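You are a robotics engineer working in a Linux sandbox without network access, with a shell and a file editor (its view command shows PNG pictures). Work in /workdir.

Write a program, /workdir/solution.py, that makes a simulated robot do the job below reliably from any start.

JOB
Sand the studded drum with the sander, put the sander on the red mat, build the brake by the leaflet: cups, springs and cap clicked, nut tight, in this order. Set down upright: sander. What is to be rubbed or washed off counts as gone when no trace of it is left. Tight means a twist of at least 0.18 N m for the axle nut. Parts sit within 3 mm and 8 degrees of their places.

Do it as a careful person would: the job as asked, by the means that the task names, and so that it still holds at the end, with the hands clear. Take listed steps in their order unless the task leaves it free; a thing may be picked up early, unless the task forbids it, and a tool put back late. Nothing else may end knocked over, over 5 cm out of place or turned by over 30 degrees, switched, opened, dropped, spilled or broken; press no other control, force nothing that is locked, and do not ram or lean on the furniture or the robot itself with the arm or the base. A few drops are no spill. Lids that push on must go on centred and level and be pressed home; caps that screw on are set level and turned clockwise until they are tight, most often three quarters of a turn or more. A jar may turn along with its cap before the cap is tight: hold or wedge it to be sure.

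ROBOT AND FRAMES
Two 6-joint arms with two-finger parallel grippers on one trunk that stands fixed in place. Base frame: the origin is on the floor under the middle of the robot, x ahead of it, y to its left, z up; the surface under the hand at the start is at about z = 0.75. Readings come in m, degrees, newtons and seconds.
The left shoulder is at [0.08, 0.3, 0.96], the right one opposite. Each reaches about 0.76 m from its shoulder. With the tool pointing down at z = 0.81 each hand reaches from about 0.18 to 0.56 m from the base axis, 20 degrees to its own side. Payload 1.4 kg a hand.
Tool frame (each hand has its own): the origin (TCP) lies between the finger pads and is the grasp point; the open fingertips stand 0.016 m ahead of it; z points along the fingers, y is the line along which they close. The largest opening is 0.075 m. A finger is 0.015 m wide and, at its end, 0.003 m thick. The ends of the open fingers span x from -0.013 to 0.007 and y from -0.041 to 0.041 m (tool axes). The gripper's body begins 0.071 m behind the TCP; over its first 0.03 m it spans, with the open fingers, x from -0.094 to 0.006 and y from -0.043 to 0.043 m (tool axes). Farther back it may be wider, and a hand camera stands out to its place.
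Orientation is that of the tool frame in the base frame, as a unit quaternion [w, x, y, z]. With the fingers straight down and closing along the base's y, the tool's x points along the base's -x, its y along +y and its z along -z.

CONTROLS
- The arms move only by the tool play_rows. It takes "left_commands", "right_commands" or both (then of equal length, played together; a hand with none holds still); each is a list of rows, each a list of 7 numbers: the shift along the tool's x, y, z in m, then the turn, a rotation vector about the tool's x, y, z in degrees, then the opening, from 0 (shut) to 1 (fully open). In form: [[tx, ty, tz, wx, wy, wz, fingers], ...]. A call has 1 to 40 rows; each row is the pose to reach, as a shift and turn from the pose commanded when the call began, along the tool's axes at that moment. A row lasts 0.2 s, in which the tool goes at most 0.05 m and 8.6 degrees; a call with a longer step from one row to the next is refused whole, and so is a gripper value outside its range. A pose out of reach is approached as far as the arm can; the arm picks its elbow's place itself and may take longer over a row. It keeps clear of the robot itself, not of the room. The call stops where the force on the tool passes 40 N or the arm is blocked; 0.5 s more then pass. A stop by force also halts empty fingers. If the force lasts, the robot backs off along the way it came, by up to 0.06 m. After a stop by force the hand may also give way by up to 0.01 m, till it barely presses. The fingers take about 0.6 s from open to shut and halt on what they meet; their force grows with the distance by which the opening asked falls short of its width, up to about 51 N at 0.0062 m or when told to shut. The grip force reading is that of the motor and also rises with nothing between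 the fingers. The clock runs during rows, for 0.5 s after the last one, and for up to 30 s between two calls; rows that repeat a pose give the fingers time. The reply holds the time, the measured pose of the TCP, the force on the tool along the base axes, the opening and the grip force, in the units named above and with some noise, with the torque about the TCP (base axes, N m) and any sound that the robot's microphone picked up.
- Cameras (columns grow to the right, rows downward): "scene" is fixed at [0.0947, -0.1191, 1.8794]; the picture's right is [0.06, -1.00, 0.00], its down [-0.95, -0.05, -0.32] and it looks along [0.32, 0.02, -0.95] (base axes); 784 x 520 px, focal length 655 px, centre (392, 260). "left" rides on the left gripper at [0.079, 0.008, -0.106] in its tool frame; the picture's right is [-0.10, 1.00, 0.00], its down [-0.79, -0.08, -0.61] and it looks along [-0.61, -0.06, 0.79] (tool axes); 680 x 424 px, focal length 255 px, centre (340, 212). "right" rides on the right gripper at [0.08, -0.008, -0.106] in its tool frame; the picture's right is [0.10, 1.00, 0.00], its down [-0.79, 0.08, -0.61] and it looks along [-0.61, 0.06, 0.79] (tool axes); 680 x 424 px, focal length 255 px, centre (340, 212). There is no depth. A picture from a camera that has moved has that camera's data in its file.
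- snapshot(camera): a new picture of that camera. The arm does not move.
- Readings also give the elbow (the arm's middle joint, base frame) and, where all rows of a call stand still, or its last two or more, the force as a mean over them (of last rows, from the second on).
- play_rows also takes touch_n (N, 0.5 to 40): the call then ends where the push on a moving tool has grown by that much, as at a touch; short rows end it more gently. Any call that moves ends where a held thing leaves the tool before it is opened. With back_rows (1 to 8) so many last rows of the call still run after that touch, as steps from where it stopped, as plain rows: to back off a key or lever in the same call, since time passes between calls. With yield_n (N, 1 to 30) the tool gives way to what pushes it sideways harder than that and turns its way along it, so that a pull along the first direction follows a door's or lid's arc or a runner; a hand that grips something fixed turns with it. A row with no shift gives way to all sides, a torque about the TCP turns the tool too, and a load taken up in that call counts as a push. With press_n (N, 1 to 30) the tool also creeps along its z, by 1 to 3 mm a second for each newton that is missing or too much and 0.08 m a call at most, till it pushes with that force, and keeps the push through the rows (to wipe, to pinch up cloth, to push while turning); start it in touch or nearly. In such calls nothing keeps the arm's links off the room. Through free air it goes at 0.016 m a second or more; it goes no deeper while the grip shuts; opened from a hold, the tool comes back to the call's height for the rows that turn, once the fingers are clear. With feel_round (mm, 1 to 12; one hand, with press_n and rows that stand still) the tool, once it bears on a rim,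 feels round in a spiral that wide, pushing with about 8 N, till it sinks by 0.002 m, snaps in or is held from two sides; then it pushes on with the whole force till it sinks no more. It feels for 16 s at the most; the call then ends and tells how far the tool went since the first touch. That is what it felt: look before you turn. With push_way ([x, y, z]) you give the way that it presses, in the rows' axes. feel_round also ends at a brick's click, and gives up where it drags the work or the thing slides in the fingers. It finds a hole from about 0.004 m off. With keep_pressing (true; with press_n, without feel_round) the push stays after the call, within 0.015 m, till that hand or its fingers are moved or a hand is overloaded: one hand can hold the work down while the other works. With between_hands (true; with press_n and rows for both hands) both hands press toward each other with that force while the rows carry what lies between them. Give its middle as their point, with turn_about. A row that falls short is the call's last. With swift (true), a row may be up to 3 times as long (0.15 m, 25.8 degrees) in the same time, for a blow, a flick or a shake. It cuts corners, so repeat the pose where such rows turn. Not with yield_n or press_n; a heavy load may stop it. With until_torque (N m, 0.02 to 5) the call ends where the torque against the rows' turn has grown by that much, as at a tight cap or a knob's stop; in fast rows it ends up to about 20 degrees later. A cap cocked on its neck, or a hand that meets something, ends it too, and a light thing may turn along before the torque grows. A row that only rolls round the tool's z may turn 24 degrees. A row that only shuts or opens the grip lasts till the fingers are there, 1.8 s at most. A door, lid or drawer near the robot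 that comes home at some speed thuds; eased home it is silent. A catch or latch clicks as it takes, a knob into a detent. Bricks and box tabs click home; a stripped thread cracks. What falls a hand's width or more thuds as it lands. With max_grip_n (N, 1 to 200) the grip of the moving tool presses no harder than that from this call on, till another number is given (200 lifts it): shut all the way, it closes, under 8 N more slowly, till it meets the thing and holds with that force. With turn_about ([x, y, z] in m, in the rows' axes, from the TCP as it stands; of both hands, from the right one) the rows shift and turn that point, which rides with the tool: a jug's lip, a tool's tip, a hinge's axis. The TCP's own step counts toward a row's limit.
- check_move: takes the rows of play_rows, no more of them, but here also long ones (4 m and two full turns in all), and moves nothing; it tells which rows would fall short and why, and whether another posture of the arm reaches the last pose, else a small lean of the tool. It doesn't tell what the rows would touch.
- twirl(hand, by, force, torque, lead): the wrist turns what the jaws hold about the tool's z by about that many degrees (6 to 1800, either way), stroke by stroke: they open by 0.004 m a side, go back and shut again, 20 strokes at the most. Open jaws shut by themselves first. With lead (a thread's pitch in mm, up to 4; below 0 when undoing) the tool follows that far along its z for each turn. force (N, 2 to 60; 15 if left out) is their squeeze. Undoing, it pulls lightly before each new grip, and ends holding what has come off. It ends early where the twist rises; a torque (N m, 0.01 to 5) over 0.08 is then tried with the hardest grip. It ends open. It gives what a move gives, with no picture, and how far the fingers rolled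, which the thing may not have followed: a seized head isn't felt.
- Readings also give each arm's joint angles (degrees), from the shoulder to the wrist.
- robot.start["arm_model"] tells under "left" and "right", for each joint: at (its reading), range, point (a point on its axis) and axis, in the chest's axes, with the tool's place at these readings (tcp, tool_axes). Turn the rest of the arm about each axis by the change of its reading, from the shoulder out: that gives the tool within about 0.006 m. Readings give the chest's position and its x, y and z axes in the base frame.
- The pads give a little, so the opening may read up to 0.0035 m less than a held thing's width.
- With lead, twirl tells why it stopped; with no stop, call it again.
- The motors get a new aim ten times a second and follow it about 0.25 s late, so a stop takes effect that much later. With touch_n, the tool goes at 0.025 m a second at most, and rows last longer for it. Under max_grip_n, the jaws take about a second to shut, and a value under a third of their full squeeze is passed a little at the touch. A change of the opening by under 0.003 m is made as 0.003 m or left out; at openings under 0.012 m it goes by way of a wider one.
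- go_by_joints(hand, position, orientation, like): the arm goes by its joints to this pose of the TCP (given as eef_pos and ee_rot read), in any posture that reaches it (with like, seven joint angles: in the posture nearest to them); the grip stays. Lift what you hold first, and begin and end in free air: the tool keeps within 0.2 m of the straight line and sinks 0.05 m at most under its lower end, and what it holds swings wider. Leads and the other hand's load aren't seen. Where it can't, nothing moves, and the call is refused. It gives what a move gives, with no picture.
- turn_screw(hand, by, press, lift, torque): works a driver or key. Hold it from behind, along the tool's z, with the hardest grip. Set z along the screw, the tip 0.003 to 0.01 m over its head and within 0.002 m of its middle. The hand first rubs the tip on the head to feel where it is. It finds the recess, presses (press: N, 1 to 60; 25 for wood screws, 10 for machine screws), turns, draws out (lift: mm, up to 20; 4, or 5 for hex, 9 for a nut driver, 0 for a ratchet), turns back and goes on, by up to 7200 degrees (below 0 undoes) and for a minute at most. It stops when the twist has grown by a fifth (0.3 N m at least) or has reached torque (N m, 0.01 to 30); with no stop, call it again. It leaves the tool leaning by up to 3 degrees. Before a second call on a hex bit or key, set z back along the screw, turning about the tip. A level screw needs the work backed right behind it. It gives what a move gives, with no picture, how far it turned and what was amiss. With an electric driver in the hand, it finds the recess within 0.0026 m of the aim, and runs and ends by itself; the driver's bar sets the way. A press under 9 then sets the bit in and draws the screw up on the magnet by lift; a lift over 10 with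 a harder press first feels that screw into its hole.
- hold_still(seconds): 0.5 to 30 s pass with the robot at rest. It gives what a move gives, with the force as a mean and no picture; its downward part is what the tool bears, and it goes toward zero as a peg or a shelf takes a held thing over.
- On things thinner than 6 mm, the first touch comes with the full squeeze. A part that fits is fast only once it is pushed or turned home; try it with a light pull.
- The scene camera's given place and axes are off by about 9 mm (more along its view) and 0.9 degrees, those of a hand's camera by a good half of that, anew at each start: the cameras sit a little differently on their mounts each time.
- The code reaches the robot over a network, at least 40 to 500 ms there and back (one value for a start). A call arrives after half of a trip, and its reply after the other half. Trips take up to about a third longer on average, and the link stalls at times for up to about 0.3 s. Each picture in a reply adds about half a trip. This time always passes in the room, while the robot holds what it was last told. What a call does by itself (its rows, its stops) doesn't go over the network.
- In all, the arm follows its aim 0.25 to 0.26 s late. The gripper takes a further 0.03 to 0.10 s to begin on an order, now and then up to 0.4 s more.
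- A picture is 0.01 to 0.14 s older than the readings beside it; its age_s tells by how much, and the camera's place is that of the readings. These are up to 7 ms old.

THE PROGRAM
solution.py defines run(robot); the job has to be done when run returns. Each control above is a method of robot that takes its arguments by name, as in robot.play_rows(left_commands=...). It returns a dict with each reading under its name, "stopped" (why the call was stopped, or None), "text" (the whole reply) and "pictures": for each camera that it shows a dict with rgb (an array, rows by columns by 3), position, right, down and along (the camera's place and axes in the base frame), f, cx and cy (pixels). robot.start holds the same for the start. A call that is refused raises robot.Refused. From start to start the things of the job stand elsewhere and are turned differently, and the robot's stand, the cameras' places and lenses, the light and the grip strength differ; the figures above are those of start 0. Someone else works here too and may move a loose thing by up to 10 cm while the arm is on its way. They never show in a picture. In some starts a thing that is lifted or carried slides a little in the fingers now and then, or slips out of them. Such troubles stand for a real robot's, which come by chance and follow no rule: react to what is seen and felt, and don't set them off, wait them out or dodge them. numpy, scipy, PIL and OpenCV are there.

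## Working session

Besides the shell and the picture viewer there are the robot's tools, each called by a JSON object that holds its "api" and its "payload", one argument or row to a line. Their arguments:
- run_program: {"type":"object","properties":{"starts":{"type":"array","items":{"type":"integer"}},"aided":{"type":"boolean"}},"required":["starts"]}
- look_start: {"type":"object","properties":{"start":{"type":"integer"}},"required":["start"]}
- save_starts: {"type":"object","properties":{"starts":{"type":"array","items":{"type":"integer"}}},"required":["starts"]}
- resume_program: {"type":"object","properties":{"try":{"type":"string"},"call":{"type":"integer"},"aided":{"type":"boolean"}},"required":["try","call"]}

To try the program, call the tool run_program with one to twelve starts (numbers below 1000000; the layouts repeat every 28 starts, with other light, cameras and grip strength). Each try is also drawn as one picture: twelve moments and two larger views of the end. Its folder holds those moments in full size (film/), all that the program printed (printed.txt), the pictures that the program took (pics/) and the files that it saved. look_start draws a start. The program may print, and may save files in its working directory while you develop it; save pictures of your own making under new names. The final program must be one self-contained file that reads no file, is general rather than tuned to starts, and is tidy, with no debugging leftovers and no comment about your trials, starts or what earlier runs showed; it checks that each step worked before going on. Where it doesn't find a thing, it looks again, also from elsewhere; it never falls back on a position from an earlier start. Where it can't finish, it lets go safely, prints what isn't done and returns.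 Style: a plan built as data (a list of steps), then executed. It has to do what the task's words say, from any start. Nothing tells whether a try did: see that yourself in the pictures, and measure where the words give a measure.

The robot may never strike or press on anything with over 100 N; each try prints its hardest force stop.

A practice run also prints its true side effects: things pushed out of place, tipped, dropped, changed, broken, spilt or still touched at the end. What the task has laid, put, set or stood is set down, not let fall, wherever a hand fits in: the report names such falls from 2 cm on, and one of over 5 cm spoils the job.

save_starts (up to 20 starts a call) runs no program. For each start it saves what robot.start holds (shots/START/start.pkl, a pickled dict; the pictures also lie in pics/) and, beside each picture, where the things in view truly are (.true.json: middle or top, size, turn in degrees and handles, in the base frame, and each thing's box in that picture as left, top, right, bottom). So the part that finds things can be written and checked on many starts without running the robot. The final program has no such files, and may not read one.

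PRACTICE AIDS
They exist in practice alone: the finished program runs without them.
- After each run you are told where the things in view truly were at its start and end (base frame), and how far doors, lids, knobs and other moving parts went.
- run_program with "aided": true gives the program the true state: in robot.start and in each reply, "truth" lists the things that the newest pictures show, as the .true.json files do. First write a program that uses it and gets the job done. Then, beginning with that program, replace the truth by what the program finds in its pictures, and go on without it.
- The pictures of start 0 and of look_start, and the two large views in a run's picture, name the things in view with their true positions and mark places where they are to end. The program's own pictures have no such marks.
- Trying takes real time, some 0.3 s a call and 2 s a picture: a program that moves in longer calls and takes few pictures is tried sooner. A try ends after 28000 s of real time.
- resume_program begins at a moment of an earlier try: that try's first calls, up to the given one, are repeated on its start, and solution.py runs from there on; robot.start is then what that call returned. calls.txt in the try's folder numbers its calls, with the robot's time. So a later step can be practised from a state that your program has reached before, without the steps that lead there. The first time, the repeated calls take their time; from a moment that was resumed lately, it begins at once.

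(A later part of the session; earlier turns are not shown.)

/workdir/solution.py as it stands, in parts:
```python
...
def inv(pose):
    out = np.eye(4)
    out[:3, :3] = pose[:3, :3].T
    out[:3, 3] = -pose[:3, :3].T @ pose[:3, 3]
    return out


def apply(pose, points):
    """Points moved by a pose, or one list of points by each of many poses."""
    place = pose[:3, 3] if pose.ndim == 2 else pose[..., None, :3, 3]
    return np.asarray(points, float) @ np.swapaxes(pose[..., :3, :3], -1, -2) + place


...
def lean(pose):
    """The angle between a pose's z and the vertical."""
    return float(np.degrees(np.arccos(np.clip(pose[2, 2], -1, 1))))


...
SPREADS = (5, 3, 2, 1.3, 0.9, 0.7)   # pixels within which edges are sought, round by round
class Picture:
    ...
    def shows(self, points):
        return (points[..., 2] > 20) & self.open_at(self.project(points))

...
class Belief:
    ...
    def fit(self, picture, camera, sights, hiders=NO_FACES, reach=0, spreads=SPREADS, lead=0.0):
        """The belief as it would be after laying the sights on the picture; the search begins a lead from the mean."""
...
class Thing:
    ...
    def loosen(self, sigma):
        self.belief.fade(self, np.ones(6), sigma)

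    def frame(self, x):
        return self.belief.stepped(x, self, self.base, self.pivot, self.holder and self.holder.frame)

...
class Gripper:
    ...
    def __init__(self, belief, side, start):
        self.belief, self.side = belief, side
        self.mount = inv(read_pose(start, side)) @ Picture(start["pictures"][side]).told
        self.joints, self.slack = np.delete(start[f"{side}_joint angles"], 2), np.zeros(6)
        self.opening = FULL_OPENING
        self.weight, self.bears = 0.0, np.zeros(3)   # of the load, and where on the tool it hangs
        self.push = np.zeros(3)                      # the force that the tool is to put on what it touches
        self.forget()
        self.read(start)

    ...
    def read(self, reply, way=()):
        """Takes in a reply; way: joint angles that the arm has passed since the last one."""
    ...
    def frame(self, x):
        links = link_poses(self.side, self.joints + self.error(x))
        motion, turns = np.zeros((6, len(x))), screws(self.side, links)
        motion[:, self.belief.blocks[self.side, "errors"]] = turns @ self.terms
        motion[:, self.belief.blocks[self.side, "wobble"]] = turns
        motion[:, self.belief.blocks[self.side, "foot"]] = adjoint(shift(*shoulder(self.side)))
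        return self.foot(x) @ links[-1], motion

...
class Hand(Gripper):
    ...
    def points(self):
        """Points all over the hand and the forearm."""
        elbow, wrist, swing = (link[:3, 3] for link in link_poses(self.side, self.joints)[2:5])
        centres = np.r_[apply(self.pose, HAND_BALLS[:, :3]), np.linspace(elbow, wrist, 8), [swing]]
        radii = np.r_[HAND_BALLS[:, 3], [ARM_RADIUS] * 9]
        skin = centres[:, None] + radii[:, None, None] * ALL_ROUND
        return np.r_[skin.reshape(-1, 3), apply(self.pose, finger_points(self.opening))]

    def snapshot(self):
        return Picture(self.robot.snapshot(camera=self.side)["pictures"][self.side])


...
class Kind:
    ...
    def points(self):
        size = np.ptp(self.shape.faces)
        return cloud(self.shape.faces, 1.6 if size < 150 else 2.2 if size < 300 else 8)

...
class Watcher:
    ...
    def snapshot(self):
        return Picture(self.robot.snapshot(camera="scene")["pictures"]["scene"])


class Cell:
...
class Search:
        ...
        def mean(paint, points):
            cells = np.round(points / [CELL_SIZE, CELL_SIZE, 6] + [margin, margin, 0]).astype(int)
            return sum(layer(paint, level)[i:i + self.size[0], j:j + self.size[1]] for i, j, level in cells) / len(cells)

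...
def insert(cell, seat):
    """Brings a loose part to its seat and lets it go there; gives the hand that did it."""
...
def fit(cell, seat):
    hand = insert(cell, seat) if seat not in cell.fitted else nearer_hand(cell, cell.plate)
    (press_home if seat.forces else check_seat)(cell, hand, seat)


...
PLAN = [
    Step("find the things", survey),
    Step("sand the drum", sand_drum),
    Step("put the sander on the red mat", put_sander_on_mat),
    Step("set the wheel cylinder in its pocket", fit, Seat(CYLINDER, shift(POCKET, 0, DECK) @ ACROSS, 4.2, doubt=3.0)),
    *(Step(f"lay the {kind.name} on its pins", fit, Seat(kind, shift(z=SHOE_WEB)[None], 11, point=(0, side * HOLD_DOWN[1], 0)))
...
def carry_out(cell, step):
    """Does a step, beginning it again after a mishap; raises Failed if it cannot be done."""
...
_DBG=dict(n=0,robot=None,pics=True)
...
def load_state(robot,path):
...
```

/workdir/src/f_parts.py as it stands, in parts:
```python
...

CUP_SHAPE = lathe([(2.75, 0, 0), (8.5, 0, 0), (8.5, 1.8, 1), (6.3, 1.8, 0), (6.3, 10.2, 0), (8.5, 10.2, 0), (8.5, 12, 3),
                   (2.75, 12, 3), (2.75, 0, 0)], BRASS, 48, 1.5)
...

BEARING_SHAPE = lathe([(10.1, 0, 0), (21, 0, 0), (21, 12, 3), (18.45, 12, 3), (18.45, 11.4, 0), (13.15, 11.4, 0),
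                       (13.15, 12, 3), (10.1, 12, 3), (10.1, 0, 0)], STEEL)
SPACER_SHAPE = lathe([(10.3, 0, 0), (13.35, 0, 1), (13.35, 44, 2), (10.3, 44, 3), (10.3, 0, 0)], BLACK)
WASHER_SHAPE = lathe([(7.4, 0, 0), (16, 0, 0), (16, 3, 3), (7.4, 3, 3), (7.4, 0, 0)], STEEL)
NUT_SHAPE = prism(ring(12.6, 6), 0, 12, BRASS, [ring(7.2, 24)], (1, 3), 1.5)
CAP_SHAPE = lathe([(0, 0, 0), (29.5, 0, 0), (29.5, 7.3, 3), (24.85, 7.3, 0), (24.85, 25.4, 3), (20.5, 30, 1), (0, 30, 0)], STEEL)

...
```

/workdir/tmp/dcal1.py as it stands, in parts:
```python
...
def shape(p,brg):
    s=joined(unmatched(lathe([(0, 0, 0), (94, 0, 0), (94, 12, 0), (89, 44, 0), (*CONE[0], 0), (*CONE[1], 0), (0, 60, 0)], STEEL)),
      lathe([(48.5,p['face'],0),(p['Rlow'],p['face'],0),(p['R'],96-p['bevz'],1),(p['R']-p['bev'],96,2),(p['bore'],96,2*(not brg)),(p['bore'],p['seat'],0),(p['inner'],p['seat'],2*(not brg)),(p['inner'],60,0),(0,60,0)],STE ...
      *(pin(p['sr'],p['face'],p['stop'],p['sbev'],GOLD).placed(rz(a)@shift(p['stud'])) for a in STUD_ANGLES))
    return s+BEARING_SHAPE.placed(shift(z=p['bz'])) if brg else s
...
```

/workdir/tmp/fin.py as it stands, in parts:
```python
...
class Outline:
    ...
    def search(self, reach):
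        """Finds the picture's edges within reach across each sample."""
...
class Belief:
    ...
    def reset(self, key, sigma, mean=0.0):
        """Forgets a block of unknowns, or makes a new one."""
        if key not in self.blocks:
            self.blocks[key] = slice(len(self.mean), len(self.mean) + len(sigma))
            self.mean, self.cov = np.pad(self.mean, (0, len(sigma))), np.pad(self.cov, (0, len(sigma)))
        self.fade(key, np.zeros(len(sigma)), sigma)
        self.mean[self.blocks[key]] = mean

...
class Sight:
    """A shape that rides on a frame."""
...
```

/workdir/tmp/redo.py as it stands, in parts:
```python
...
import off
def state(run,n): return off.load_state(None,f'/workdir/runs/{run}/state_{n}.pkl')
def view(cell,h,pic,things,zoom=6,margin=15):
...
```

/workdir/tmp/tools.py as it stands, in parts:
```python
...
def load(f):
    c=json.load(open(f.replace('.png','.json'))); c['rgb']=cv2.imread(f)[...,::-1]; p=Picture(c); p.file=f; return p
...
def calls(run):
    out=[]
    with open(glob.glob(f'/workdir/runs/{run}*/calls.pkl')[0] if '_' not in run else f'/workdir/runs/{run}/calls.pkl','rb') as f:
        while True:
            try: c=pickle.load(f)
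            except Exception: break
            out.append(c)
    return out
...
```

```bash
cd /workdir; ls runs/069_start62 | head -30; ls -la solution.py; grep -n "DRUM_TOP\b.*=\|HUB_WIDTH" solution.py | head -3; cat src/c_fit.py | sed -n 1,144p
```

```text
calls.pkl
calls.txt
film
film.png
log.txt
pics
printed.txt
solution.py
state_134.pkl
state_146.pkl
state_168.pkl
state_195.pkl
state_216.pkl
state_261.pkl
state_306.pkl
state_437.pkl
state_513.pkl
state_69.pkl
-rw-r--r-- 1 agent agent 162789 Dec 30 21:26 solution.py

# ---------------------------------------------------------------------------------------------
# Pictures, and the matching of shapes to the edges in them.
# ---------------------------------------------------------------------------------------------

NO_FACES = np.zeros((0, 3, 3))
SPREADS = (5, 3, 2, 1.3, 0.9, 0.7)   # pixels within which edges are sought, round by round


class Picture:
    """A picture with its lens; `told` is the camera's pose as the robot gives it."""

    def __init__(self, data):
        self.rgb = np.ascontiguousarray(data["rgb"])
        self.smooth = cv2.GaussianBlur(self.rgb.astype(np.float32), (0, 0), 0.6)
        self.focal, self.centre = data["f"], np.array([data["cx"] - 0.5, data["cy"] - 0.5])
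        self.size = np.array(self.rgb.shape[1::-1])
        self.told = np.eye(4)
        self.told[:3, :3] = Rotation.from_matrix(np.c_[data["right"], data["down"], data["along"]]).as_matrix()
        self.told[:3, 3] = np.array(data["position"]) * 1000 - BENCH
        self.blind = np.zeros(self.rgb.shape[:2], np.uint8)

    def project(self, points):
        """Pixels of points that are given in the camera's frame."""
        return points[..., :2] / np.maximum(points[..., 2:], 1.0) * self.focal + self.centre

    def rays(self, pixels):
        flat = (np.asarray(pixels, float) - self.centre) / self.focal
        return np.concatenate([flat, np.ones_like(flat[..., :1])], -1)

    def open_at(self, pixels, margin=3):
        inside = (pixels > margin).all(-1) & (pixels < self.size - 1 - margin).all(-1)
        column, row = np.moveaxis(np.clip(np.round(pixels), 0, self.size - 1).astype(int), -1, 0)
        return inside & (self.blind[row, column] == 0)

    def shows(self, points):
        return (points[..., 2] > 20) & self.open_at(self.project(points))

    def sample(self, pixels, image=None):
        grid = np.asarray(pixels, np.float32)
        return cv2.remap(self.smooth if image is None else image, grid[..., 0], grid[..., 1],
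                         cv2.INTER_LINEAR, borderMode=cv2.BORDER_REPLICATE)


def hidden(points, faces, slack=2.0):
    """Which points lie behind one of the triangles; all in the camera's frame."""
    out = np.zeros(len(points), bool)
    if not len(points):
        return out
    spots = points[:, :2] / np.maximum(points[:, 2:], 1)
    corners = (faces[..., :2] / np.maximum(faces[..., 2:], 1)).transpose(1, 0, 2)
    faces = faces[((np.minimum.reduce(corners) < spots.max(0)) & (np.maximum.reduce(corners) > spots.min(0))).all(1)]
    normal = np.cross(faces[:, 1] - faces[:, 0], faces[:, 2] - faces[:, 0])
    offset = np.einsum("ij,ij->i", normal, faces[:, 0])
    front = offset < -1e-6
    faces, normal, offset = faces[front], normal[front], offset[front]
    rays = unit(points).astype(np.float32)
    walls = unit(np.cross(faces, np.roll(faces, -1, 1))).astype(np.float32)
    i, j = np.nonzero((rays @ walls[:, 0].T <= 1e-7) & (rays @ walls[:, 1].T <= 1e-7) & (rays @ walls[:, 2].T <= 1e-7))
    depth = offset[j] / np.minimum(np.einsum("ij,ij->i", rays[i], normal[j]), -1e-9)
    out[i[depth < np.linalg.norm(points[i], axis=1) - slack]] = True
    return out


class Outline:
    """The edge samples of a shape that a picture shows. pose: the shape in the camera's frame."""

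    def __init__(self, picture, shape, pose, others=NO_FACES):
        index = shape.edges(inv(pose)[:3, 3])
        index = index[picture.shows(apply(pose, shape.points[index]))]
        index = index[~hidden(apply(pose, shape.points[index]), apply(pose, shape.faces), 2.5)]
        points = apply(pose, shape.points[index])
        pixels = picture.project(points)
        along = picture.project(points + 0.1 * shape.tangents[index] @ pose[:3, :3].T) - pixels
        keep = np.linalg.norm(along, axis=1) * points[:, 2] > 0.02 * picture.focal
        along = unit(along)
        across = along[:, ::-1] * [1, -1]
        beside = picture.rays(pixels + np.multiply.outer([-1.5, 1.5], across)) * points[:, 2:]
        keep &= ~hidden(beside.reshape(-1, 3), others).reshape(2, -1).any(0)
        self.picture, self.index = picture, index[keep]
        self.points, self.pixels = shape.points[self.index], pixels[keep]
        self.along, self.across = along[keep], across[keep]
        rays, normals = picture.rays(self.pixels), shape.normals[self.index]
        bright = shape.marks[self.index] == 3
        self.crease = (np.einsum("nkj,nj->nk", normals, rays @ pose[:3, :3]) < 0).all(1) & ~bright
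        away = normals.sum(1) * np.where(bright[:, None], [1, 1, 0], 1) @ pose[:3, :3].T
        plane = np.cross(rays, np.c_[self.along, np.zeros(len(rays))])
        outward = np.sign(np.einsum("ij,ij->i", plane, away) * np.einsum("ij,ij->i", plane[:, :2], self.across))
        cues = shape.cues[self.index]
        self.cues = np.where(bright[:, None], PALE + cues / 2, cues) * outward[:, None]
        self.swell = outward * ~self.crease

    def contrast(self, change):
        """How much each change of colour across a sample looks like that sample's edge."""
        signed = np.maximum(np.einsum("nsc,nc->ns", change, self.cues), 0)
        plain = np.abs(change.mean(2))
        tint = np.linalg.norm(change - change.mean(2, keepdims=True), axis=2)
        return np.where(self.crease[:, None], 0.35 * plain + 0.7 * tint, signed + 0.1 * plain)

    def search(self, reach):
        """Finds the picture's edges within reach across each sample."""
        steps = np.arange(-reach - 1.0, reach + 1.01, 0.5)
        self.offsets = self.strengths = np.zeros((0, 1))
        if len(self.index):
            line = self.pixels[:, None] + steps[:, None] * self.across[:, None]
            profile = sum(self.picture.sample(line + k * self.along[:, None]) for k in (-1.2, 0, 1.2)) / 3
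            slope = self.contrast((profile[:, :-2] - profile[:, 2:]) * 120 / (profile.mean((1, 2), keepdims=True) + 20))
            before, peak, after = slope[:, :-2], slope[:, 1:-1], slope[:, 2:]
            crest = (peak > before) & (peak >= after) & (peak > 2)
            self.offsets = steps[2:-2] + 0.25 * (before - after) / np.minimum(before - 2 * peak + after, -1e-6) * crest
            self.strengths = crest * peak / (peak + 8) * 2 * peak / (slope.max(1, keepdims=True) + peak + 1e-6)
        return self

    def gaps(self, pose, points=None):
        moved = self.picture.project(apply(pose, self.points if points is None else points))
        return np.einsum("ij,ij->i", moved - self.pixels, self.across)

    def targets(self, gaps, spread):
        """For each sample the offset that it is drawn to, and how much it counts."""
        belief = self.strengths * np.exp(-0.5 * ((self.offsets - gaps[:, None]) / spread) ** 2)
        total = belief.sum(1)
        return (belief * self.offsets).sum(1) / (total + 1e-12), total / (total + 0.15)

    def slopes(self, pose):
        """The change of each gap with a small step of the shape in its own frame, and with blur."""
        seen = apply(pose, self.points)
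        pull = np.c_[self.across, -np.einsum("ij,ij->i", self.across, seen[:, :2]) / seen[:, 2]]
        pull = pull * self.picture.focal / seen[:, 2:] @ pose[:3, :3]
        return np.c_[pull, np.radians(np.cross(self.points, pull)), self.swell]

    def slide(self, reach, stride=2.0):
        """The shift in pixels at which the whole outline fits best, and how well."""
        if not len(self.index):
            return np.zeros(2), 0.0
        steps = np.arange(-reach, reach + 0.1, stride)
        shifts = np.stack(np.meshgrid(steps, steps), -1).reshape(-1, 2)
        image = cv2.GaussianBlur(self.picture.smooth, (0, 0), stride * 0.5)
        at = self.pixels[:, None] + shifts
        inner, outer = (self.picture.sample(at + k * stride * self.across[:, None], image) for k in (-1, 1))
        slope = self.contrast((inner - outer) * 120 / ((inner + outer).mean(2, keepdims=True) / 2 + 20))
        scores = np.where(self.picture.open_at(at), slope / (slope + 15), 0.15).mean(0)
        return shifts[scores.argmax()], float(scores.max())
```

```bash
cd /workdir; cat > tmp/rp.py <<'E'
"""replay a recorded run with its own code; hook(ns,cell,hand,things,picture,n,truth) is called before each look"""
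import pickle,sys,glob,os,numpy as np,cv2,copy
from types import SimpleNamespace as NS
class Done(BaseException): pass
def load_calls(run):
    out=[]
    with open(f'/workdir/runs/{run}/calls.pkl','rb') as f:
        while True:
            try: c=pickle.load(f)
            except Exception: break
            if c[0] not in('overlay','view'): out.append(c)
    return out
def unp(r):
    if isinstance(r,dict) and r.get('pictures'):
        r=dict(r); r['pictures']={k:{**v,'rgb':cv2.imdecode(v['png'],1)} for k,v in r['pictures'].items()}
    return r
class Replay:
    class Refused(Exception): pass
    def __init__(s,C,n,end): s.C=C; s.n=n; s.end=end; s.truth=None
    def note(s,*a): pass
    def __getattr__(s,name):
        def call(**kw):
            s.n+=1
            if s.n>s.end or s.n>=len(s.C): raise Done('end')
            nm,_,r=s.C[s.n]
            if nm!=name: raise Done(f'mismatch at {s.n}: {nm} vs {name}')
            if isinstance(r,str): raise s.Refused(r)
            if r.get('truth'): s.truth=r['truth']
            return unp(r)
        return call
def module(run):
    import types
    m=types.ModuleType('solution'); sys.modules['solution']=m
    exec(compile(open(f'/workdir/runs/{run}/solution.py').read(),'solution.py','exec'),m.__dict__); return m
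def replay(m,run,a,b,C=None,log=None):
    C=C or load_calls(run)
    n=max(k for k in (int(f.split('_')[-1][:-4]) for f in glob.glob(f'/workdir/runs/{run}/state_*.pkl')) if k<=a)
    robot=Replay(C,n,b); m._DBG['robot']=robot; m._DBG['log']=log or open(os.devnull,'w')
    cell=m.load_state(robot,f'/workdir/runs/{run}/state_{n}.pkl')
    try:
        for k in range(cell.step,18): m.carry_out(cell,m.PLAN[k])
    except Done as e:
        if 'mis' in str(e): print(run,e)
    except m.Failed as e: pass
    return cell
E
cat > tmp/t80.py <<'E'
import sys; sys.path.insert(0,'tmp')
from rp import *
import time
np.set_printoptions(precision=2,suppress=True,linewidth=200)
m=module('069_start62'); g=m.__dict__
old=m.Cell.look
cases=[]
def look(self,hand,things,reach=0,picture=None,**kw):
    picture=picture or hand.snapshot()
    if hand.held in things and hand.held.kind is not m.DRUM:
        th=hand.held; B=self.belief; keep=B.mean.copy(),B.cov.copy()
        eye=m.inv(hand.eye)
        near=[t for t in self.things if t not in things and picture.shows(m.apply(eye@t.pose,t.kind.points[::40])).any()]
        hiders=np.concatenate([self.hiders(hand)]+[m.apply(t.pose,t.kind.shape.faces) for t in near])
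        sights=[t.sight for t in things]+hand.sights; k=things.index(th)
        T=[t for t in m._DBG['robot'].truth or [] if 'centre' in t and th.kind.name.split()[-1] in t['name']]
        c=m.apply(th.pose,th.kind.middle); T=min(T,key=lambda t:np.linalg.norm(np.array(t['centre'])*1000-m.BENCH-c)) if T else None
        th.loosen(m.LOOSE_IN_HAND); out=[]
        f=B.fit(picture,hand.camera,sights,hiders); out.append((0,f.scores[k],f.surprise,m.lean(th.frame(f.mean)[0])))
        th.loosen(m.SLID_IN_HAND*[.5,1,.5,1,1,1])
        e=np.eye(len(B.mean))[B.blocks[th]][4]
        for d in (0,-7,7,-14,14):
            f=B.fit(picture,hand.camera,sights,hiders,0,m.SPREADS[1:],d*e); out.append((d,f.scores[k],f.surprise,m.lean(th.frame(f.mean)[0])))
        B.mean,B.cov=keep
        best=max(out[1:],key=lambda o:o[1]-o[2]/60)
        print(RUN[9:],m._DBG['robot'].n,th.kind.name,'T',T and T['tilt'],'| %.2f s%.1f %.0f | %d %.2f s%.1f %.0f'%(*out[0][1:],*best),'<<' if best[1]>out[0][1]+.05 else '',flush=True)
    return old(self,hand,things,reach,picture,**kw)
m.Cell.look=look
for RUN,a,b in eval(sys.argv[1]):
    RUN='069_start%d'%RUN; replay(m,RUN,a,b)
E
export OMP_NUM_THREADS=1; time python tmp/t80.py "[(62,513,535),(76,854,880),(65,150,240),(57,200,320),(67,1100,1165),(65,800,825),(64,560,570)]"
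```

```text
62 521 bearing T 1 | 0.47 s1.7 6 | 0 0.60 s1.5 2 <<
62 523 bearing T 5 | 0.54 s1.8 1 | -14 0.65 s2.2 3 <<
62 529 bearing T 5 | 0.54 s2.4 3 | -14 0.65 s1.7 4 <<
76 863 bearing T 1 | 0.61 s1.2 5 | -7 0.69 s1.2 2 <<
76 865 bearing T 3 | 0.58 s5.2 5 | -14 0.67 s2.5 2 <<
76 869 bearing T 8 | 0.57 s2.3 3 | -14 0.69 s2.2 7 <<
76 873 bearing T 3 | 0.57 s3.3 5 | -14 0.61 s1.5 2 
65 151 wheel cylinder T 9 | 0.60 s3.1 11 | -7 0.68 s3.2 11 <<
65 154 wheel cylinder T 3 | 0.62 s2.1 2 | 7 0.63 s1.8 2 
65 173 wheel cylinder T 1 | 0.68 s3.0 10 | 0 0.71 s1.7 3 
65 175 wheel cylinder T 8 | 0.66 s3.1 3 | 0 0.67 s3.0 4 
65 181 wheel cylinder T 11 | 0.64 s3.5 1 | 14 0.63 s3.5 1 
65 207 wheel cylinder T 11 | 0.61 s1.8 12 | -14 0.62 s1.8 10 
65 209 wheel cylinder T 2 | 0.71 s1.5 2 | 14 0.72 s1.4 2 
set the wheel cylinder in its pocket: the wheel cylinder sat askew
65 231 wheel cylinder T 1 | 0.69 s1.3 4 | 7 0.69 s1.4 5 
65 233 wheel cylinder T 3 | 0.67 s2.8 3 | 0 0.68 s2.6 5 
65 237 wheel cylinder T 5 | 0.66 s3.5 0 | -14 0.66 s3.5 1 
57 155 wheel cylinder T 1 | 0.78 s2.2 2 | 14 0.78 s1.9 1 
57 157 wheel cylinder T 1 | 0.76 s1.2 1 | 0 0.76 s1.1 1 
57 176 wheel cylinder T 2 | 0.59 s1.2 1 | -14 0.59 s1.4 3 
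57 178 wheel cylinder T 1 | 0.60 s3.5 1 | 14 0.62 s3.6 6 
57 183 wheel cylinder T 2 | 0.59 s2.8 3 | 7 0.61 s2.7 2 
57 207 wheel cylinder T 4 | 0.60 s4.7 1 | 7 0.61 s4.8 7 
57 235 wheel cylinder T 6 | 0.61 s2.0 1 | -7 0.64 s2.2 6 
57 260 wheel cylinder T 6 | 0.65 s2.7 0 | 0 0.66 s2.5 1 
57 284 wheel cylinder T 7 | 0.62 s1.9 1 | -14 0.66 s2.3 7 
57 312 wheel cylinder T 8 | 0.64 s3.2 1 | 7 0.67 s3.5 5 
click the cap on: the cap is not where it should be
67 1091 cap T 1 | 0.40 s1.0 2 | 0 0.41 s0.9 2 
67 1093 cap T 1 | 0.33 s3.8 1 | 7 0.30 s3.9 3 
67 1097 cap T 1 | 0.35 s4.2 2 | 0 0.35 s4.3 1 
67 1115 cap T 8 | 0.31 s3.5 1 | 7 0.32 s2.7 2 
67 1137 cap T 6 | 0.30 s3.3 3 | -7 0.38 s3.5 2 <<
67 1160 cap T 7 | 0.35 s3.4 3 | -7 0.34 s2.2 1 
65 808 bearing T 1 | 0.63 s2.5 2 | 14 0.79 s2.0 13 <<
65 810 bearing T 0 | 0.68 s5.7 6 | 7 0.70 s5.5 6 
65 815 bearing T 6 | 0.56 s4.7 1 | 14 0.68 s4.8 5 <<
65 820 bearing T 5 | 0.59 s4.1 1 | -14 0.67 s4.6 2 <<
64 535 spacer T 1 | 0.74 s2.0 0 | -14 0.73 s1.6 0 
64 537 spacer T 1 | 0.76 s2.4 1 | -14 0.75 s2.4 1 
64 543 spacer T 0 | 0.57 s6.8 13 | -7 0.75 s3.4 1 <<
64 568 spacer T 9 | 0.76 s5.1 8 | -14 0.76 s2.6 9 
real	0m55.271s
user	0m54.409s
sys	0m0.691s
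```

```bash
cd /workdir; python tmp/ov.py 069_start62 517,521,523,529 "cols=2,size=520"; cp tmp/m1.png tmp/m2.png;  python tmp/ov.py 069_start76 859,863,865,869 "cols=2,size=520"
```

```text
(no output)
```

View /workdir/tmp/m2.png

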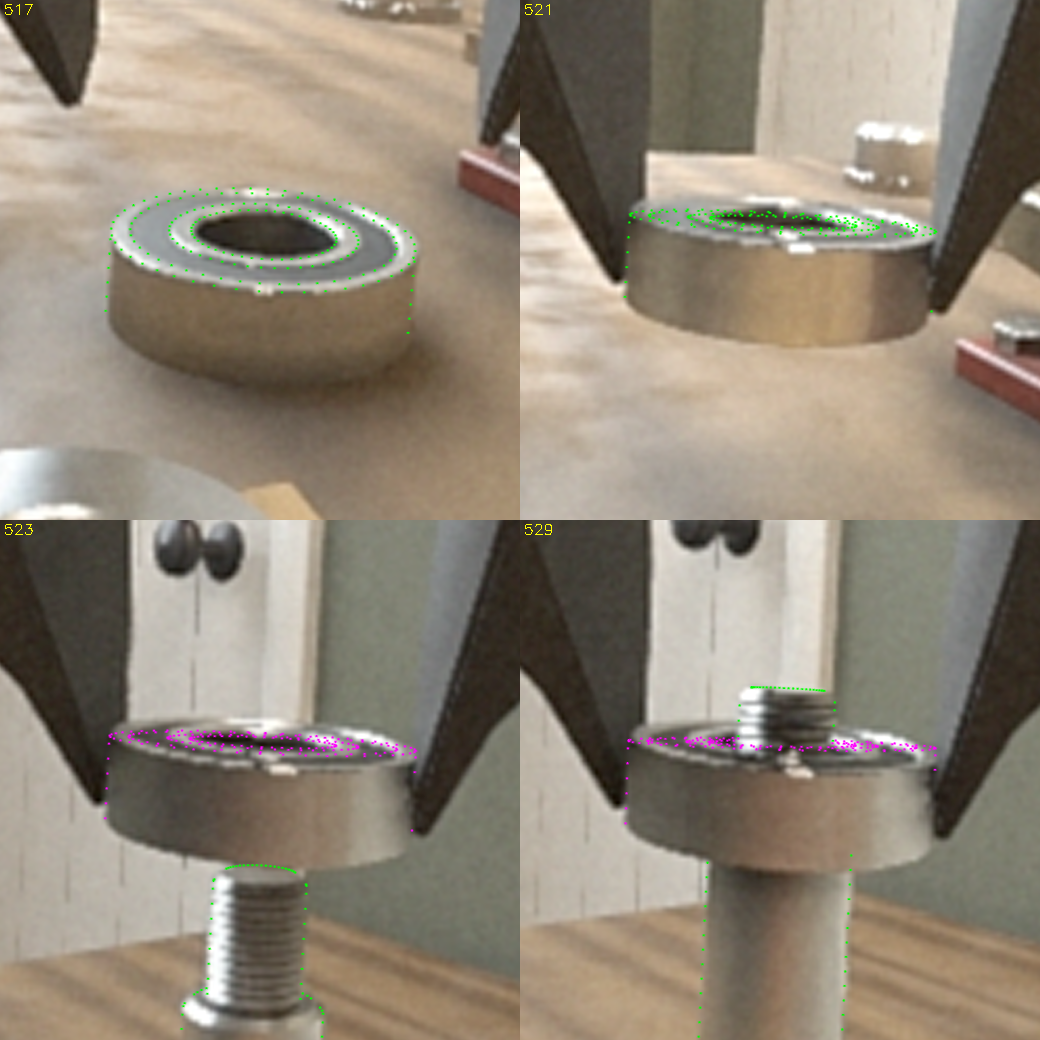

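```bash
cd /workdir; cat src/b_shape.py
```

```text
# ---------------------------------------------------------------------------------------------
# Shapes: triangles that hide things, and sampled edges that can be matched to a picture.
# ---------------------------------------------------------------------------------------------


GREY = (-0.8, -0.4, 1.2)
BLACK = (-0.8, -0.4, 0.8)
OLIVE = (-1.8, 2.1, -0.2)
GOLD = (-0.8, 1.8, -1.0)
BRASS = (-0.7, 1.4, -0.3)
STEEL = (-1.0, 0.3, 1.0)
RED = (0.7, -0.9, 0.1)
YELLOW = (0.2, 0.7, -0.9)
CREAM = (0.1, 0.4, 0.0)
PALE = (0.3, 0.3, -0.1)
WHITE = (0.1, 0.2, 0.4)


@dataclass
class Shape:
    faces: np.ndarray     # triangles
    points: np.ndarray    # samples on the edges
    tangents: np.ndarray
    normals: np.ndarray   # of the two faces that meet at each sample
    marks: np.ndarray     # matched 0: never, 1: as an outline, 2: also as a crease, 3: as the edge of a bright top
    cues: np.ndarray      # the mix of red, green and blue that is higher inside the outline

    def __add__(self, other):
        return Shape(*(np.concatenate(pair) for pair in zip(vars(self).values(), vars(other).values())))

    def placed(self, pose):
        spin = pose[:3, :3].T
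        return Shape(apply(pose, self.faces), apply(pose, self.points), self.tangents @ spin,
                     self.normals @ spin, self.marks, self.cues)

    def edges(self, eye):
        """Which samples are on an edge that shows from the eye, if nothing hides them."""
        facing = np.einsum("nkj,nj->nk", self.normals, eye - self.points) > 0
        return np.flatnonzero(np.where(self.marks >= 2, facing.any(1), facing[:, 0] != facing[:, 1]))


def build_shape(faces, edges, cue, spacing):
    """edges: rows of (start, end, normal, normal, mark)."""
    points, tangents, normals, marks = [], [], [], []
    for start, end, first, second, mark in edges:
        if mark:
            count = max(1, round(np.linalg.norm(end - start) / spacing))
            points += list(start + np.outer((np.arange(count) + 0.5) / count, end - start))
            tangents += [end - start] * count
            normals += [[first, second]] * count
            marks += [mark] * count
    return Shape(np.reshape(faces, (-1, 3, 3)), np.reshape(points, (-1, 3)), unit(np.reshape(tangents, (-1, 3))),
                 np.reshape(normals, (-1, 2, 3)), np.array(marks), np.tile(cue, (len(marks), 1)))


def lathe(profile, cue, count=48, spacing=2.0):
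    """A turned body. profile: (radius, height, mark) with the material on the left of the way."""
    plan = np.array([p[:2] for p in profile], float)
    marks = [p[2] for p in profile]
    along = unit(np.diff(plan, axis=0))
    outward = np.c_[along[:, 1], -along[:, 0]]

    def spun(rows, angles):
        return np.stack(np.broadcast_arrays(np.outer(rows[:, 0], np.cos(angles)),
                                            np.outer(rows[:, 0], np.sin(angles)), rows[:, 1:]), -1)

    angles = np.linspace(0, 2 * np.pi, count + 1)
    grid = spun(plan, angles)
    normal = spun(outward, angles + np.pi / count)
    edges = []
    for i, j in itertools.product(range(len(plan)), range(count)):
        if plan[i, 0] > 0:
            edges.append((grid[i, j], grid[i, j + 1], normal[max(i - 1, 0), j],
                          normal[min(i, len(along) - 1), j], marks[i]))
        if i < len(along) and along[i, 1] > 0.3 and abs(plan[i + 1, 1] - plan[i, 1]) > 1.5:
            edges.append((grid[i, j], grid[i + 1, j], normal[i, j - 1 if j else count - 1], normal[i, j], 1))
    coarse = grid[:, ::count // (12 if plan[:, 0].max() < 15 else 24)]
    a, b, c, d = coarse[:-1, :-1], coarse[:-1, 1:], coarse[1:, 1:], coarse[1:, :-1]
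    return build_shape(np.stack([np.stack([a, b, c], -2), np.stack([a, c, d], -2)]), edges, cue, spacing)


def prism(outline, low, high, cue, holes=(), marks=(2, 2), spacing=2.0):
    """An upright prism over a counter-clockwise outline; marks: of its lower and upper edges."""
    outline = np.asarray(outline, float)
    faces, edges = [], []
    for loop in [outline] + [np.asarray(hole, float)[::-1] for hole in holes]:
        below, above = (np.c_[loop, np.full(len(loop), z)] for z in (low, high))
        sides = np.cross(unit(np.roll(below, -1, 0) - below), UP)
        for j in range(len(loop)):
            k = (j + 1) % len(loop)
            sharp = sides[j] @ sides[j - 1] < 0.7
            edges += [(below[j], below[k], sides[j], -UP, marks[0]), (above[j], above[k], sides[j], UP, marks[1]),
                      (below[j], above[j], sides[j], sides[j - 1], (2 if sharp else 1) * (high - low > 4))]
            faces += [[below[j], below[k], above[k]], [below[j], above[k], above[j]]]
    for corners in outline[Delaunay(outline).simplices]:
        if cv2.pointPolygonTest(outline.astype(np.float32), tuple(corners.mean(0)), False) > 0:
            faces += [np.c_[corners, np.full(3, high)], np.c_[corners[::-1], np.full(3, low)]]
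    return build_shape(faces, edges, cue, spacing)


def loft(sections, cue, marks=(1, 1, 1, 1), ends=(1, 1), spacing=2.0):
    """A body through counter-clockwise sections, lowest first; marks: of the edges along it."""
    grid = np.asarray(sections, float)
    a, b, c, d = grid[:-1], np.roll(grid[:-1], -1, 1), np.roll(grid[1:], -1, 1), grid[1:]
    normal = unit(np.cross(c - a, d - b))
    caps = [unit(np.cross(end[1] - end[0], end[2] - end[1])) for end in (grid[0, ::-1], grid[-1])]
    faces = list(np.stack([np.stack([a, b, c], -2), np.stack([a, c, d], -2)]).reshape(-1, 3, 3))
    edges = []
    for j in range(grid.shape[1]):
        edges += [(a[i, j], d[i, j], normal[i, j], normal[i, j - 1], marks[j]) for i in range(len(a))]
        edges += [(a[0, j], b[0, j], normal[0, j], caps[0], ends[0]),
                  (d[-1, j], c[-1, j], normal[-1, j], caps[1], ends[1])]
        if j >= 2:
            faces += [grid[0, [0, j, j - 1]], grid[-1, [0, j - 1, j]]]
    return build_shape(faces, edges, cue, spacing)



def rod(start, end, radius, cue):
    length = np.linalg.norm(np.subtract(end, start))
    return lathe([(0, 0, 0), (radius, 0, 0), (radius, length, 0), (0, length, 0)], cue, 24, 1.5).placed(along(start, end))


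def pin(radius, low, high, bevel, cue):
    return lathe([(0, low, 0), (radius, low, 1), (radius, high - bevel, 1), (radius - bevel, high, 1), (0, high, 0)],
                 cue, 24, 1.2)


def unmatched(shape):
    """The shape as something that only hides and stands in the way."""
    return Shape(shape.faces, *(values[:0] for values in list(vars(shape).values())[1:]))


def joined(*shapes):
    return functools.reduce(Shape.__add__, shapes)
```

```bash
cd /workdir; cat > tmp/t81.py <<'E'
import sys; sys.path.insert(0,'tmp')
from rp import *
import time,re
np.set_printoptions(precision=2,suppress=True,linewidth=200)
m=module('069_start62'); g=m.__dict__
old=m.Cell.look
src=open('src/f_parts.py').read()
FOOT={}
for name,K,a,b in (('BEARING',m.BEARING,'(21, 0, 0)','(21, 0, 1)'),('WASHER',m.WASHER,'(16, 0, 0)','(16, 0, 1)'),('CAP',m.CAP,'(29.5, 0, 0)','(29.5, 0, 1)'),('CUP',m.CUP,'(8.5, 0, 0)','(8.5, 0, 1)')):
    t=re.search(name+r'_SHAPE = (lathe\(.*?\))\n(?=\S|\n)',src,re.S)[1]; assert a in t
    FOOT[K]=eval(t.replace(a,b),g)
def look(self,hand,things,reach=0,picture=None,**kw):
    picture=picture or hand.snapshot()
    if hand.held in things and hand.held.kind in FOOT:
        th=hand.held; B=self.belief; keep=B.mean.copy(),B.cov.copy()
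        eye=m.inv(hand.eye)
        near=[t for t in self.things if t not in things and picture.shows(m.apply(eye@t.pose,t.kind.points[::40])).any()]
        hiders=np.concatenate([self.hiders(hand)]+[m.apply(t.pose,t.kind.shape.faces) for t in near])
        sights=[t.sight for t in things]+hand.sights; k=things.index(th)
        T=[t for t in m._DBG['robot'].truth or [] if 'centre' in t and th.kind.name.split()[-1] in t['name']]
        c=m.apply(th.pose,th.kind.middle); T=min(T,key=lambda t:np.linalg.norm(np.array(t['centre'])*1000-m.BENCH-c)) if T else None
        out=[]
        B.reset(th,[1.5,.6,1.5,3,3,1.5])
        def go(lead=0):
            f=B.fit(picture,hand.camera,sights,hiders,0,m.SPREADS,lead); x=f.mean[B.blocks[th]]
            return f.scores[k],f.surprise,m.lean(th.frame(f.mean)[0]),x[0],x[2],x[4]
        out.append(go()); sights[k]=m.Sight(FOOT[th.kind],th.frame); out.append(go())
        th.loosen([2,0,2,0,7,0]); e=np.eye(len(B.mean))[B.blocks[th]][4]
        out.append(max((go(d*e) for d in (-12,-6,0,6,12)),key=lambda o:o[0]-o[1]/60))
        B.mean,B.cov=keep
        print(RUN[9:],m._DBG['robot'].n,th.kind.name,'p%d'%(180-m.lean(hand.grasp.pose)),'T',T and T['tilt'],*['| %.2f s%.0f L%.0f (%.1f %.1f %.0f)'%o for o in out],flush=True)
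    return old(self,hand,things,reach,picture,**kw)
m.Cell.look=look
for RUN,a,b in eval(sys.argv[1]):
    RUN='069_start%d'%RUN; replay(m,RUN,a,b)
E
export OMP_NUM_THREADS=1; time python tmp/t81.py "[(62,513,535),(76,854,880),(67,1100,1165),(65,800,825),(56,880,960),(57,1280,1295),(74,280,330),(64,1220,1235)]"
```

```text
62 521 bearing p48 T 1 | 0.58 s2 L2 (0.3 0.2 2) | 0.59 s2 L2 (0.9 0.2 1) | 0.59 s2 L2 (1.4 0.1 1)
62 523 bearing p48 T 5 | 0.56 s2 L1 (0.1 0.3 5) | 0.62 s2 L3 (0.3 0.1 2) | 0.62 s2 L3 (0.5 0.1 2)
62 529 bearing p48 T 5 | 0.57 s4 L5 (0.1 0.3 8) | 0.63 s1 L4 (0.5 0.2 1) | 0.63 s1 L4 (0.3 0.2 1)
76 863 bearing p48 T 1 | 0.66 s1 L3 (-0.4 0.4 2) | 0.62 s1 L2 (0.5 0.3 1) | 0.62 s1 L2 (1.2 0.3 1)
76 865 bearing p48 T 3 | 0.54 s4 L3 (-0.9 0.3 6) | 0.65 s2 L2 (0.0 0.3 2) | 0.65 s2 L2 (-0.1 0.3 2)
76 869 bearing p48 T 8 | 0.54 s2 L5 (-0.0 0.9 3) | 0.64 s2 L8 (0.2 0.4 1) | 0.64 s2 L7 (-0.1 0.5 1)
76 873 bearing p48 T 3 | 0.55 s3 L3 (-0.4 0.1 7) | 0.55 s3 L3 (-0.4 0.1 7) | 0.52 s2 L4 (-0.7 -0.3 8)
click the cap on: the cap is not where it should be
67 1091 cap p48 T 1 | 0.39 s2 L1 (0.8 -0.0 1) | 0.38 s1 L2 (1.0 -0.2 1) | 0.41 s1 L3 (2.3 -0.9 3)
67 1093 cap p48 T 1 | 0.28 s4 L2 (-0.7 -2.0 -1) | 0.20 s5 L3 (-2.9 -1.8 1) | 0.29 s4 L1 (-0.2 -2.8 0)
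67 1097 cap p48 T 1 | 0.30 s3 L1 (0.6 0.8 1) | 0.34 s4 L1 (3.7 0.6 1) | 0.33 s3 L2 (4.9 0.3 1)
67 1115 cap p48 T 8 | 0.32 s3 L1 (0.2 0.2 -1) | 0.34 s2 L1 (0.2 0.1 -0) | 0.35 s3 L1 (0.1 0.1 -0)
67 1137 cap p48 T 6 | 0.36 s3 L2 (1.4 -0.2 0) | 0.41 s3 L2 (-0.1 -1.4 2) | 0.41 s3 L3 (-0.1 -1.6 3)
67 1160 cap p48 T 7 | 0.30 s3 L3 (1.3 0.5 -1) | 0.37 s4 L1 (-1.7 -0.0 0) | 0.37 s3 L0 (-1.1 0.0 -1)
65 808 bearing p48 T 1 | 0.63 s2 L2 (0.3 1.8 1) | 0.63 s2 L2 (0.7 1.8 1) | 0.63 s2 L2 (0.9 1.8 1)
65 810 bearing p48 T 0 | 0.69 s6 L6 (-0.4 1.6 7) | 0.63 s6 L6 (-0.5 1.6 7) | 0.64 s6 L6 (-2.3 1.8 7)
65 815 bearing p48 T 6 | 0.57 s5 L3 (-0.4 2.0 4) | 0.59 s5 L5 (-0.3 1.9 1) | 0.59 s5 L5 (-0.9 1.9 2)
65 820 bearing p48 T 5 | 0.66 s5 L2 (-0.4 1.4 7) | 0.66 s5 L2 (-0.4 1.4 7) | 0.63 s5 L2 (-2.7 1.6 7)
56 884 bearing p48 T 1 | 0.63 s4 L11 (0.0 -0.7 10) | 0.60 s4 L11 (-0.4 -0.7 10) | 0.69 s1 L2 (0.2 0.7 1)
56 886 bearing p48 T 4 | 0.74 s2 L3 (0.4 0.7 0) | 0.72 s2 L3 (0.6 0.7 0) | 0.72 s2 L3 (0.8 0.7 1)
56 890 bearing p48 T 1 | 0.75 s2 L0 (0.4 0.7 0) | 0.76 s2 L0 (0.5 0.7 0) | 0.76 s2 L0 (0.5 0.7 0)
56 896 bearing p48 T 1 | 0.75 s3 L0 (0.5 0.7 0) | 0.75 s3 L0 (0.5 0.7 0) | 0.75 s3 L0 (0.7 0.6 0)
56 937 washer p42 T 0 | 0.71 s2 L0 (1.3 0.3 1) | 0.71 s2 L1 (1.7 0.3 1) | 0.72 s2 L0 (2.9 -0.1 1)
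56 939 washer p42 T 1 | 0.62 s2 L0 (1.3 0.6 1) | 0.63 s2 L0 (1.5 0.5 1) | 0.64 s2 L0 (2.4 0.2 1)
56 942 washer p42 T 0 | 0.62 s2 L0 (1.2 0.7 1) | 0.62 s2 L0 (1.5 0.7 1) | 0.62 s2 L0 (2.4 0.4 1)
56 947 washer p42 T 1 | 0.55 s4 L9 (-0.3 1.1 -7) | 0.57 s2 L2 (0.4 1.0 -2) | 0.60 s3 L6 (-0.1 2.3 -6)
57 1287 washer p54 T 1 | 0.64 s2 L3 (-0.1 0.5 3) | 0.52 s3 L5 (-0.2 1.0 2) | 0.62 s1 L3 (-1.1 0.5 3)
57 1289 washer p54 T 4 | 0.43 s6 L8 (-0.8 -1.0 -5) | 0.33 s6 L14 (0.1 -0.9 0) | 0.38 s6 L10 (-1.0 -1.2 -5)
57 1292 washer p54 T 4 | 0.48 s6 L10 (-0.2 -1.4 -6) | 0.46 s6 L5 (-0.1 0.7 2) | 0.47 s6 L5 (-0.0 0.6 3)
74 295 cup p10 T 1 | 0.58 s2 L3 (-1.0 0.2 -3) | 0.56 s2 L3 (-1.0 0.2 -3) | 0.56 s1 L4 (-1.5 0.7 -4)
74 297 cup p10 T 3 | 0.81 s4 L2 (-0.5 0.1 -1) | 0.76 s4 L2 (-0.7 0.2 -1) | 0.76 s4 L2 (-1.0 0.5 -1)
74 302 cup p10 T 2 | 0.00 s4 L2 (0.0 0.0 0) | 0.00 s4 L2 (0.0 0.0 0) | 0.00 s4 L2 (0.0 0.0 0)
74 308 cup p10 T 1 | 0.00 s5 L2 (0.0 0.0 0) | 0.00 s5 L2 (0.0 0.0 0) | 0.00 s5 L2 (0.0 0.0 0)
64 1225 cap p48 T 1 | 0.44 s2 L3 (-0.5 -1.1 3) | 0.48 s2 L4 (-0.0 -1.5 3) | 0.49 s1 L2 (-0.3 -0.7 1)
64 1227 cap p48 T 2 | 0.46 s2 L2 (-0.4 -0.2 0) | 0.49 s2 L2 (-0.4 -0.2 0) | 0.49 s2 L2 (-0.5 -0.1 0)
64 1232 cap p48 T 1 | 0.27 s3 L5 (-1.2 2.2 5) | 0.24 s5 L4 (-4.8 3.2 -3) | 0.37 s3 L4 (-1.4 1.7 -4)
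real	1m1.218s
user	1m0.464s
sys	0m0.580s
```

```bash
cd /workdir; python tmp/ov.py 069_start67 1087,1091,1093,1097,1115,1137 "cols=3,size=420"; tmp/lg 069_67 1085 1120 . 150 | grep -v moved | head -40
```

```text
[1089] took cap left off [0.7 -0.3 -1 -0.1 0.4 -0.2] opening 48.6 [-0.8 0 -0.7]
[1091] look l cap:0.40/140 f0.82 s1.0 BAD
[1091] look l cap:0.41/140 f0.82 s0.8 BAD
[1091] route cap 0.1 1 l1@[683 397 31]:0.0 l1@[498 20 133]:0.1
[1093] look l drum:0.47/292 cap:0.33/141 f0.82 s3.8 BAD
[1093] look l cap:0.31/149 drum:0.47/292 f0.82 s3.7 BAD
[1097] look l drum:0.47/181 cap:0.35/142 f0.80 s4.2 BAD
[1097] look l cap:0.34/140 drum:0.47/181 f0.80 s3.8 BAD
[1102] sink [0 0.] 3.0 [0.3 -0.2 7.4] [-0.2 -0.7 -0.3] [-1.7 1.8 8 ] T[498,19,151]/-111/5 
[1103] sink [0 0.] 3.0 [0.8 -0.3 7.5] [-0.5 -0.7 0.4] [-4.7 3.4 6.7] T[498,19,151]/-110/5 
[1107] sink [-1 0.5] 3.0 [1.1 -1.4 7.6] [-0.7 -0.8 0.1] [-2.3 2 7 ] T[499,18,151]/-110/5 
[1111] sink [-1 1.] 3.0 [1.7 -0.7 7.6] [-0.5 -1 0.1] [-2.4 1.2 8 ] T[499,18,151]/-110/6 
[1113] sink [-1 0.] 3.0 [2 -0.6 7.3] [-0.1 -1.3 -0.4] [-1.3 0.3 8.7] T[499,18,151]/-111/7 
[1115] look l drum:0.48/180 cap:0.31/139 f0.80 s3.5 BAD
[1115] look l cap:0.29/136 drum:0.48/212 f0.80 s3.4 BAD
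[1118] sink [0 1.] 3.0 [2 -0.1 7.1] [-0.4 -1.1 -0.2] [-1.6 0.4 8 ] T[499,18,151]/-111/7 
[1119] sink [0 1.] 3.0 [2.1 -0.4 7 ] [-0.6 -0.7 0.1] [-2.8 0.8 7.1] T[499,18,151]/-110/7 
```

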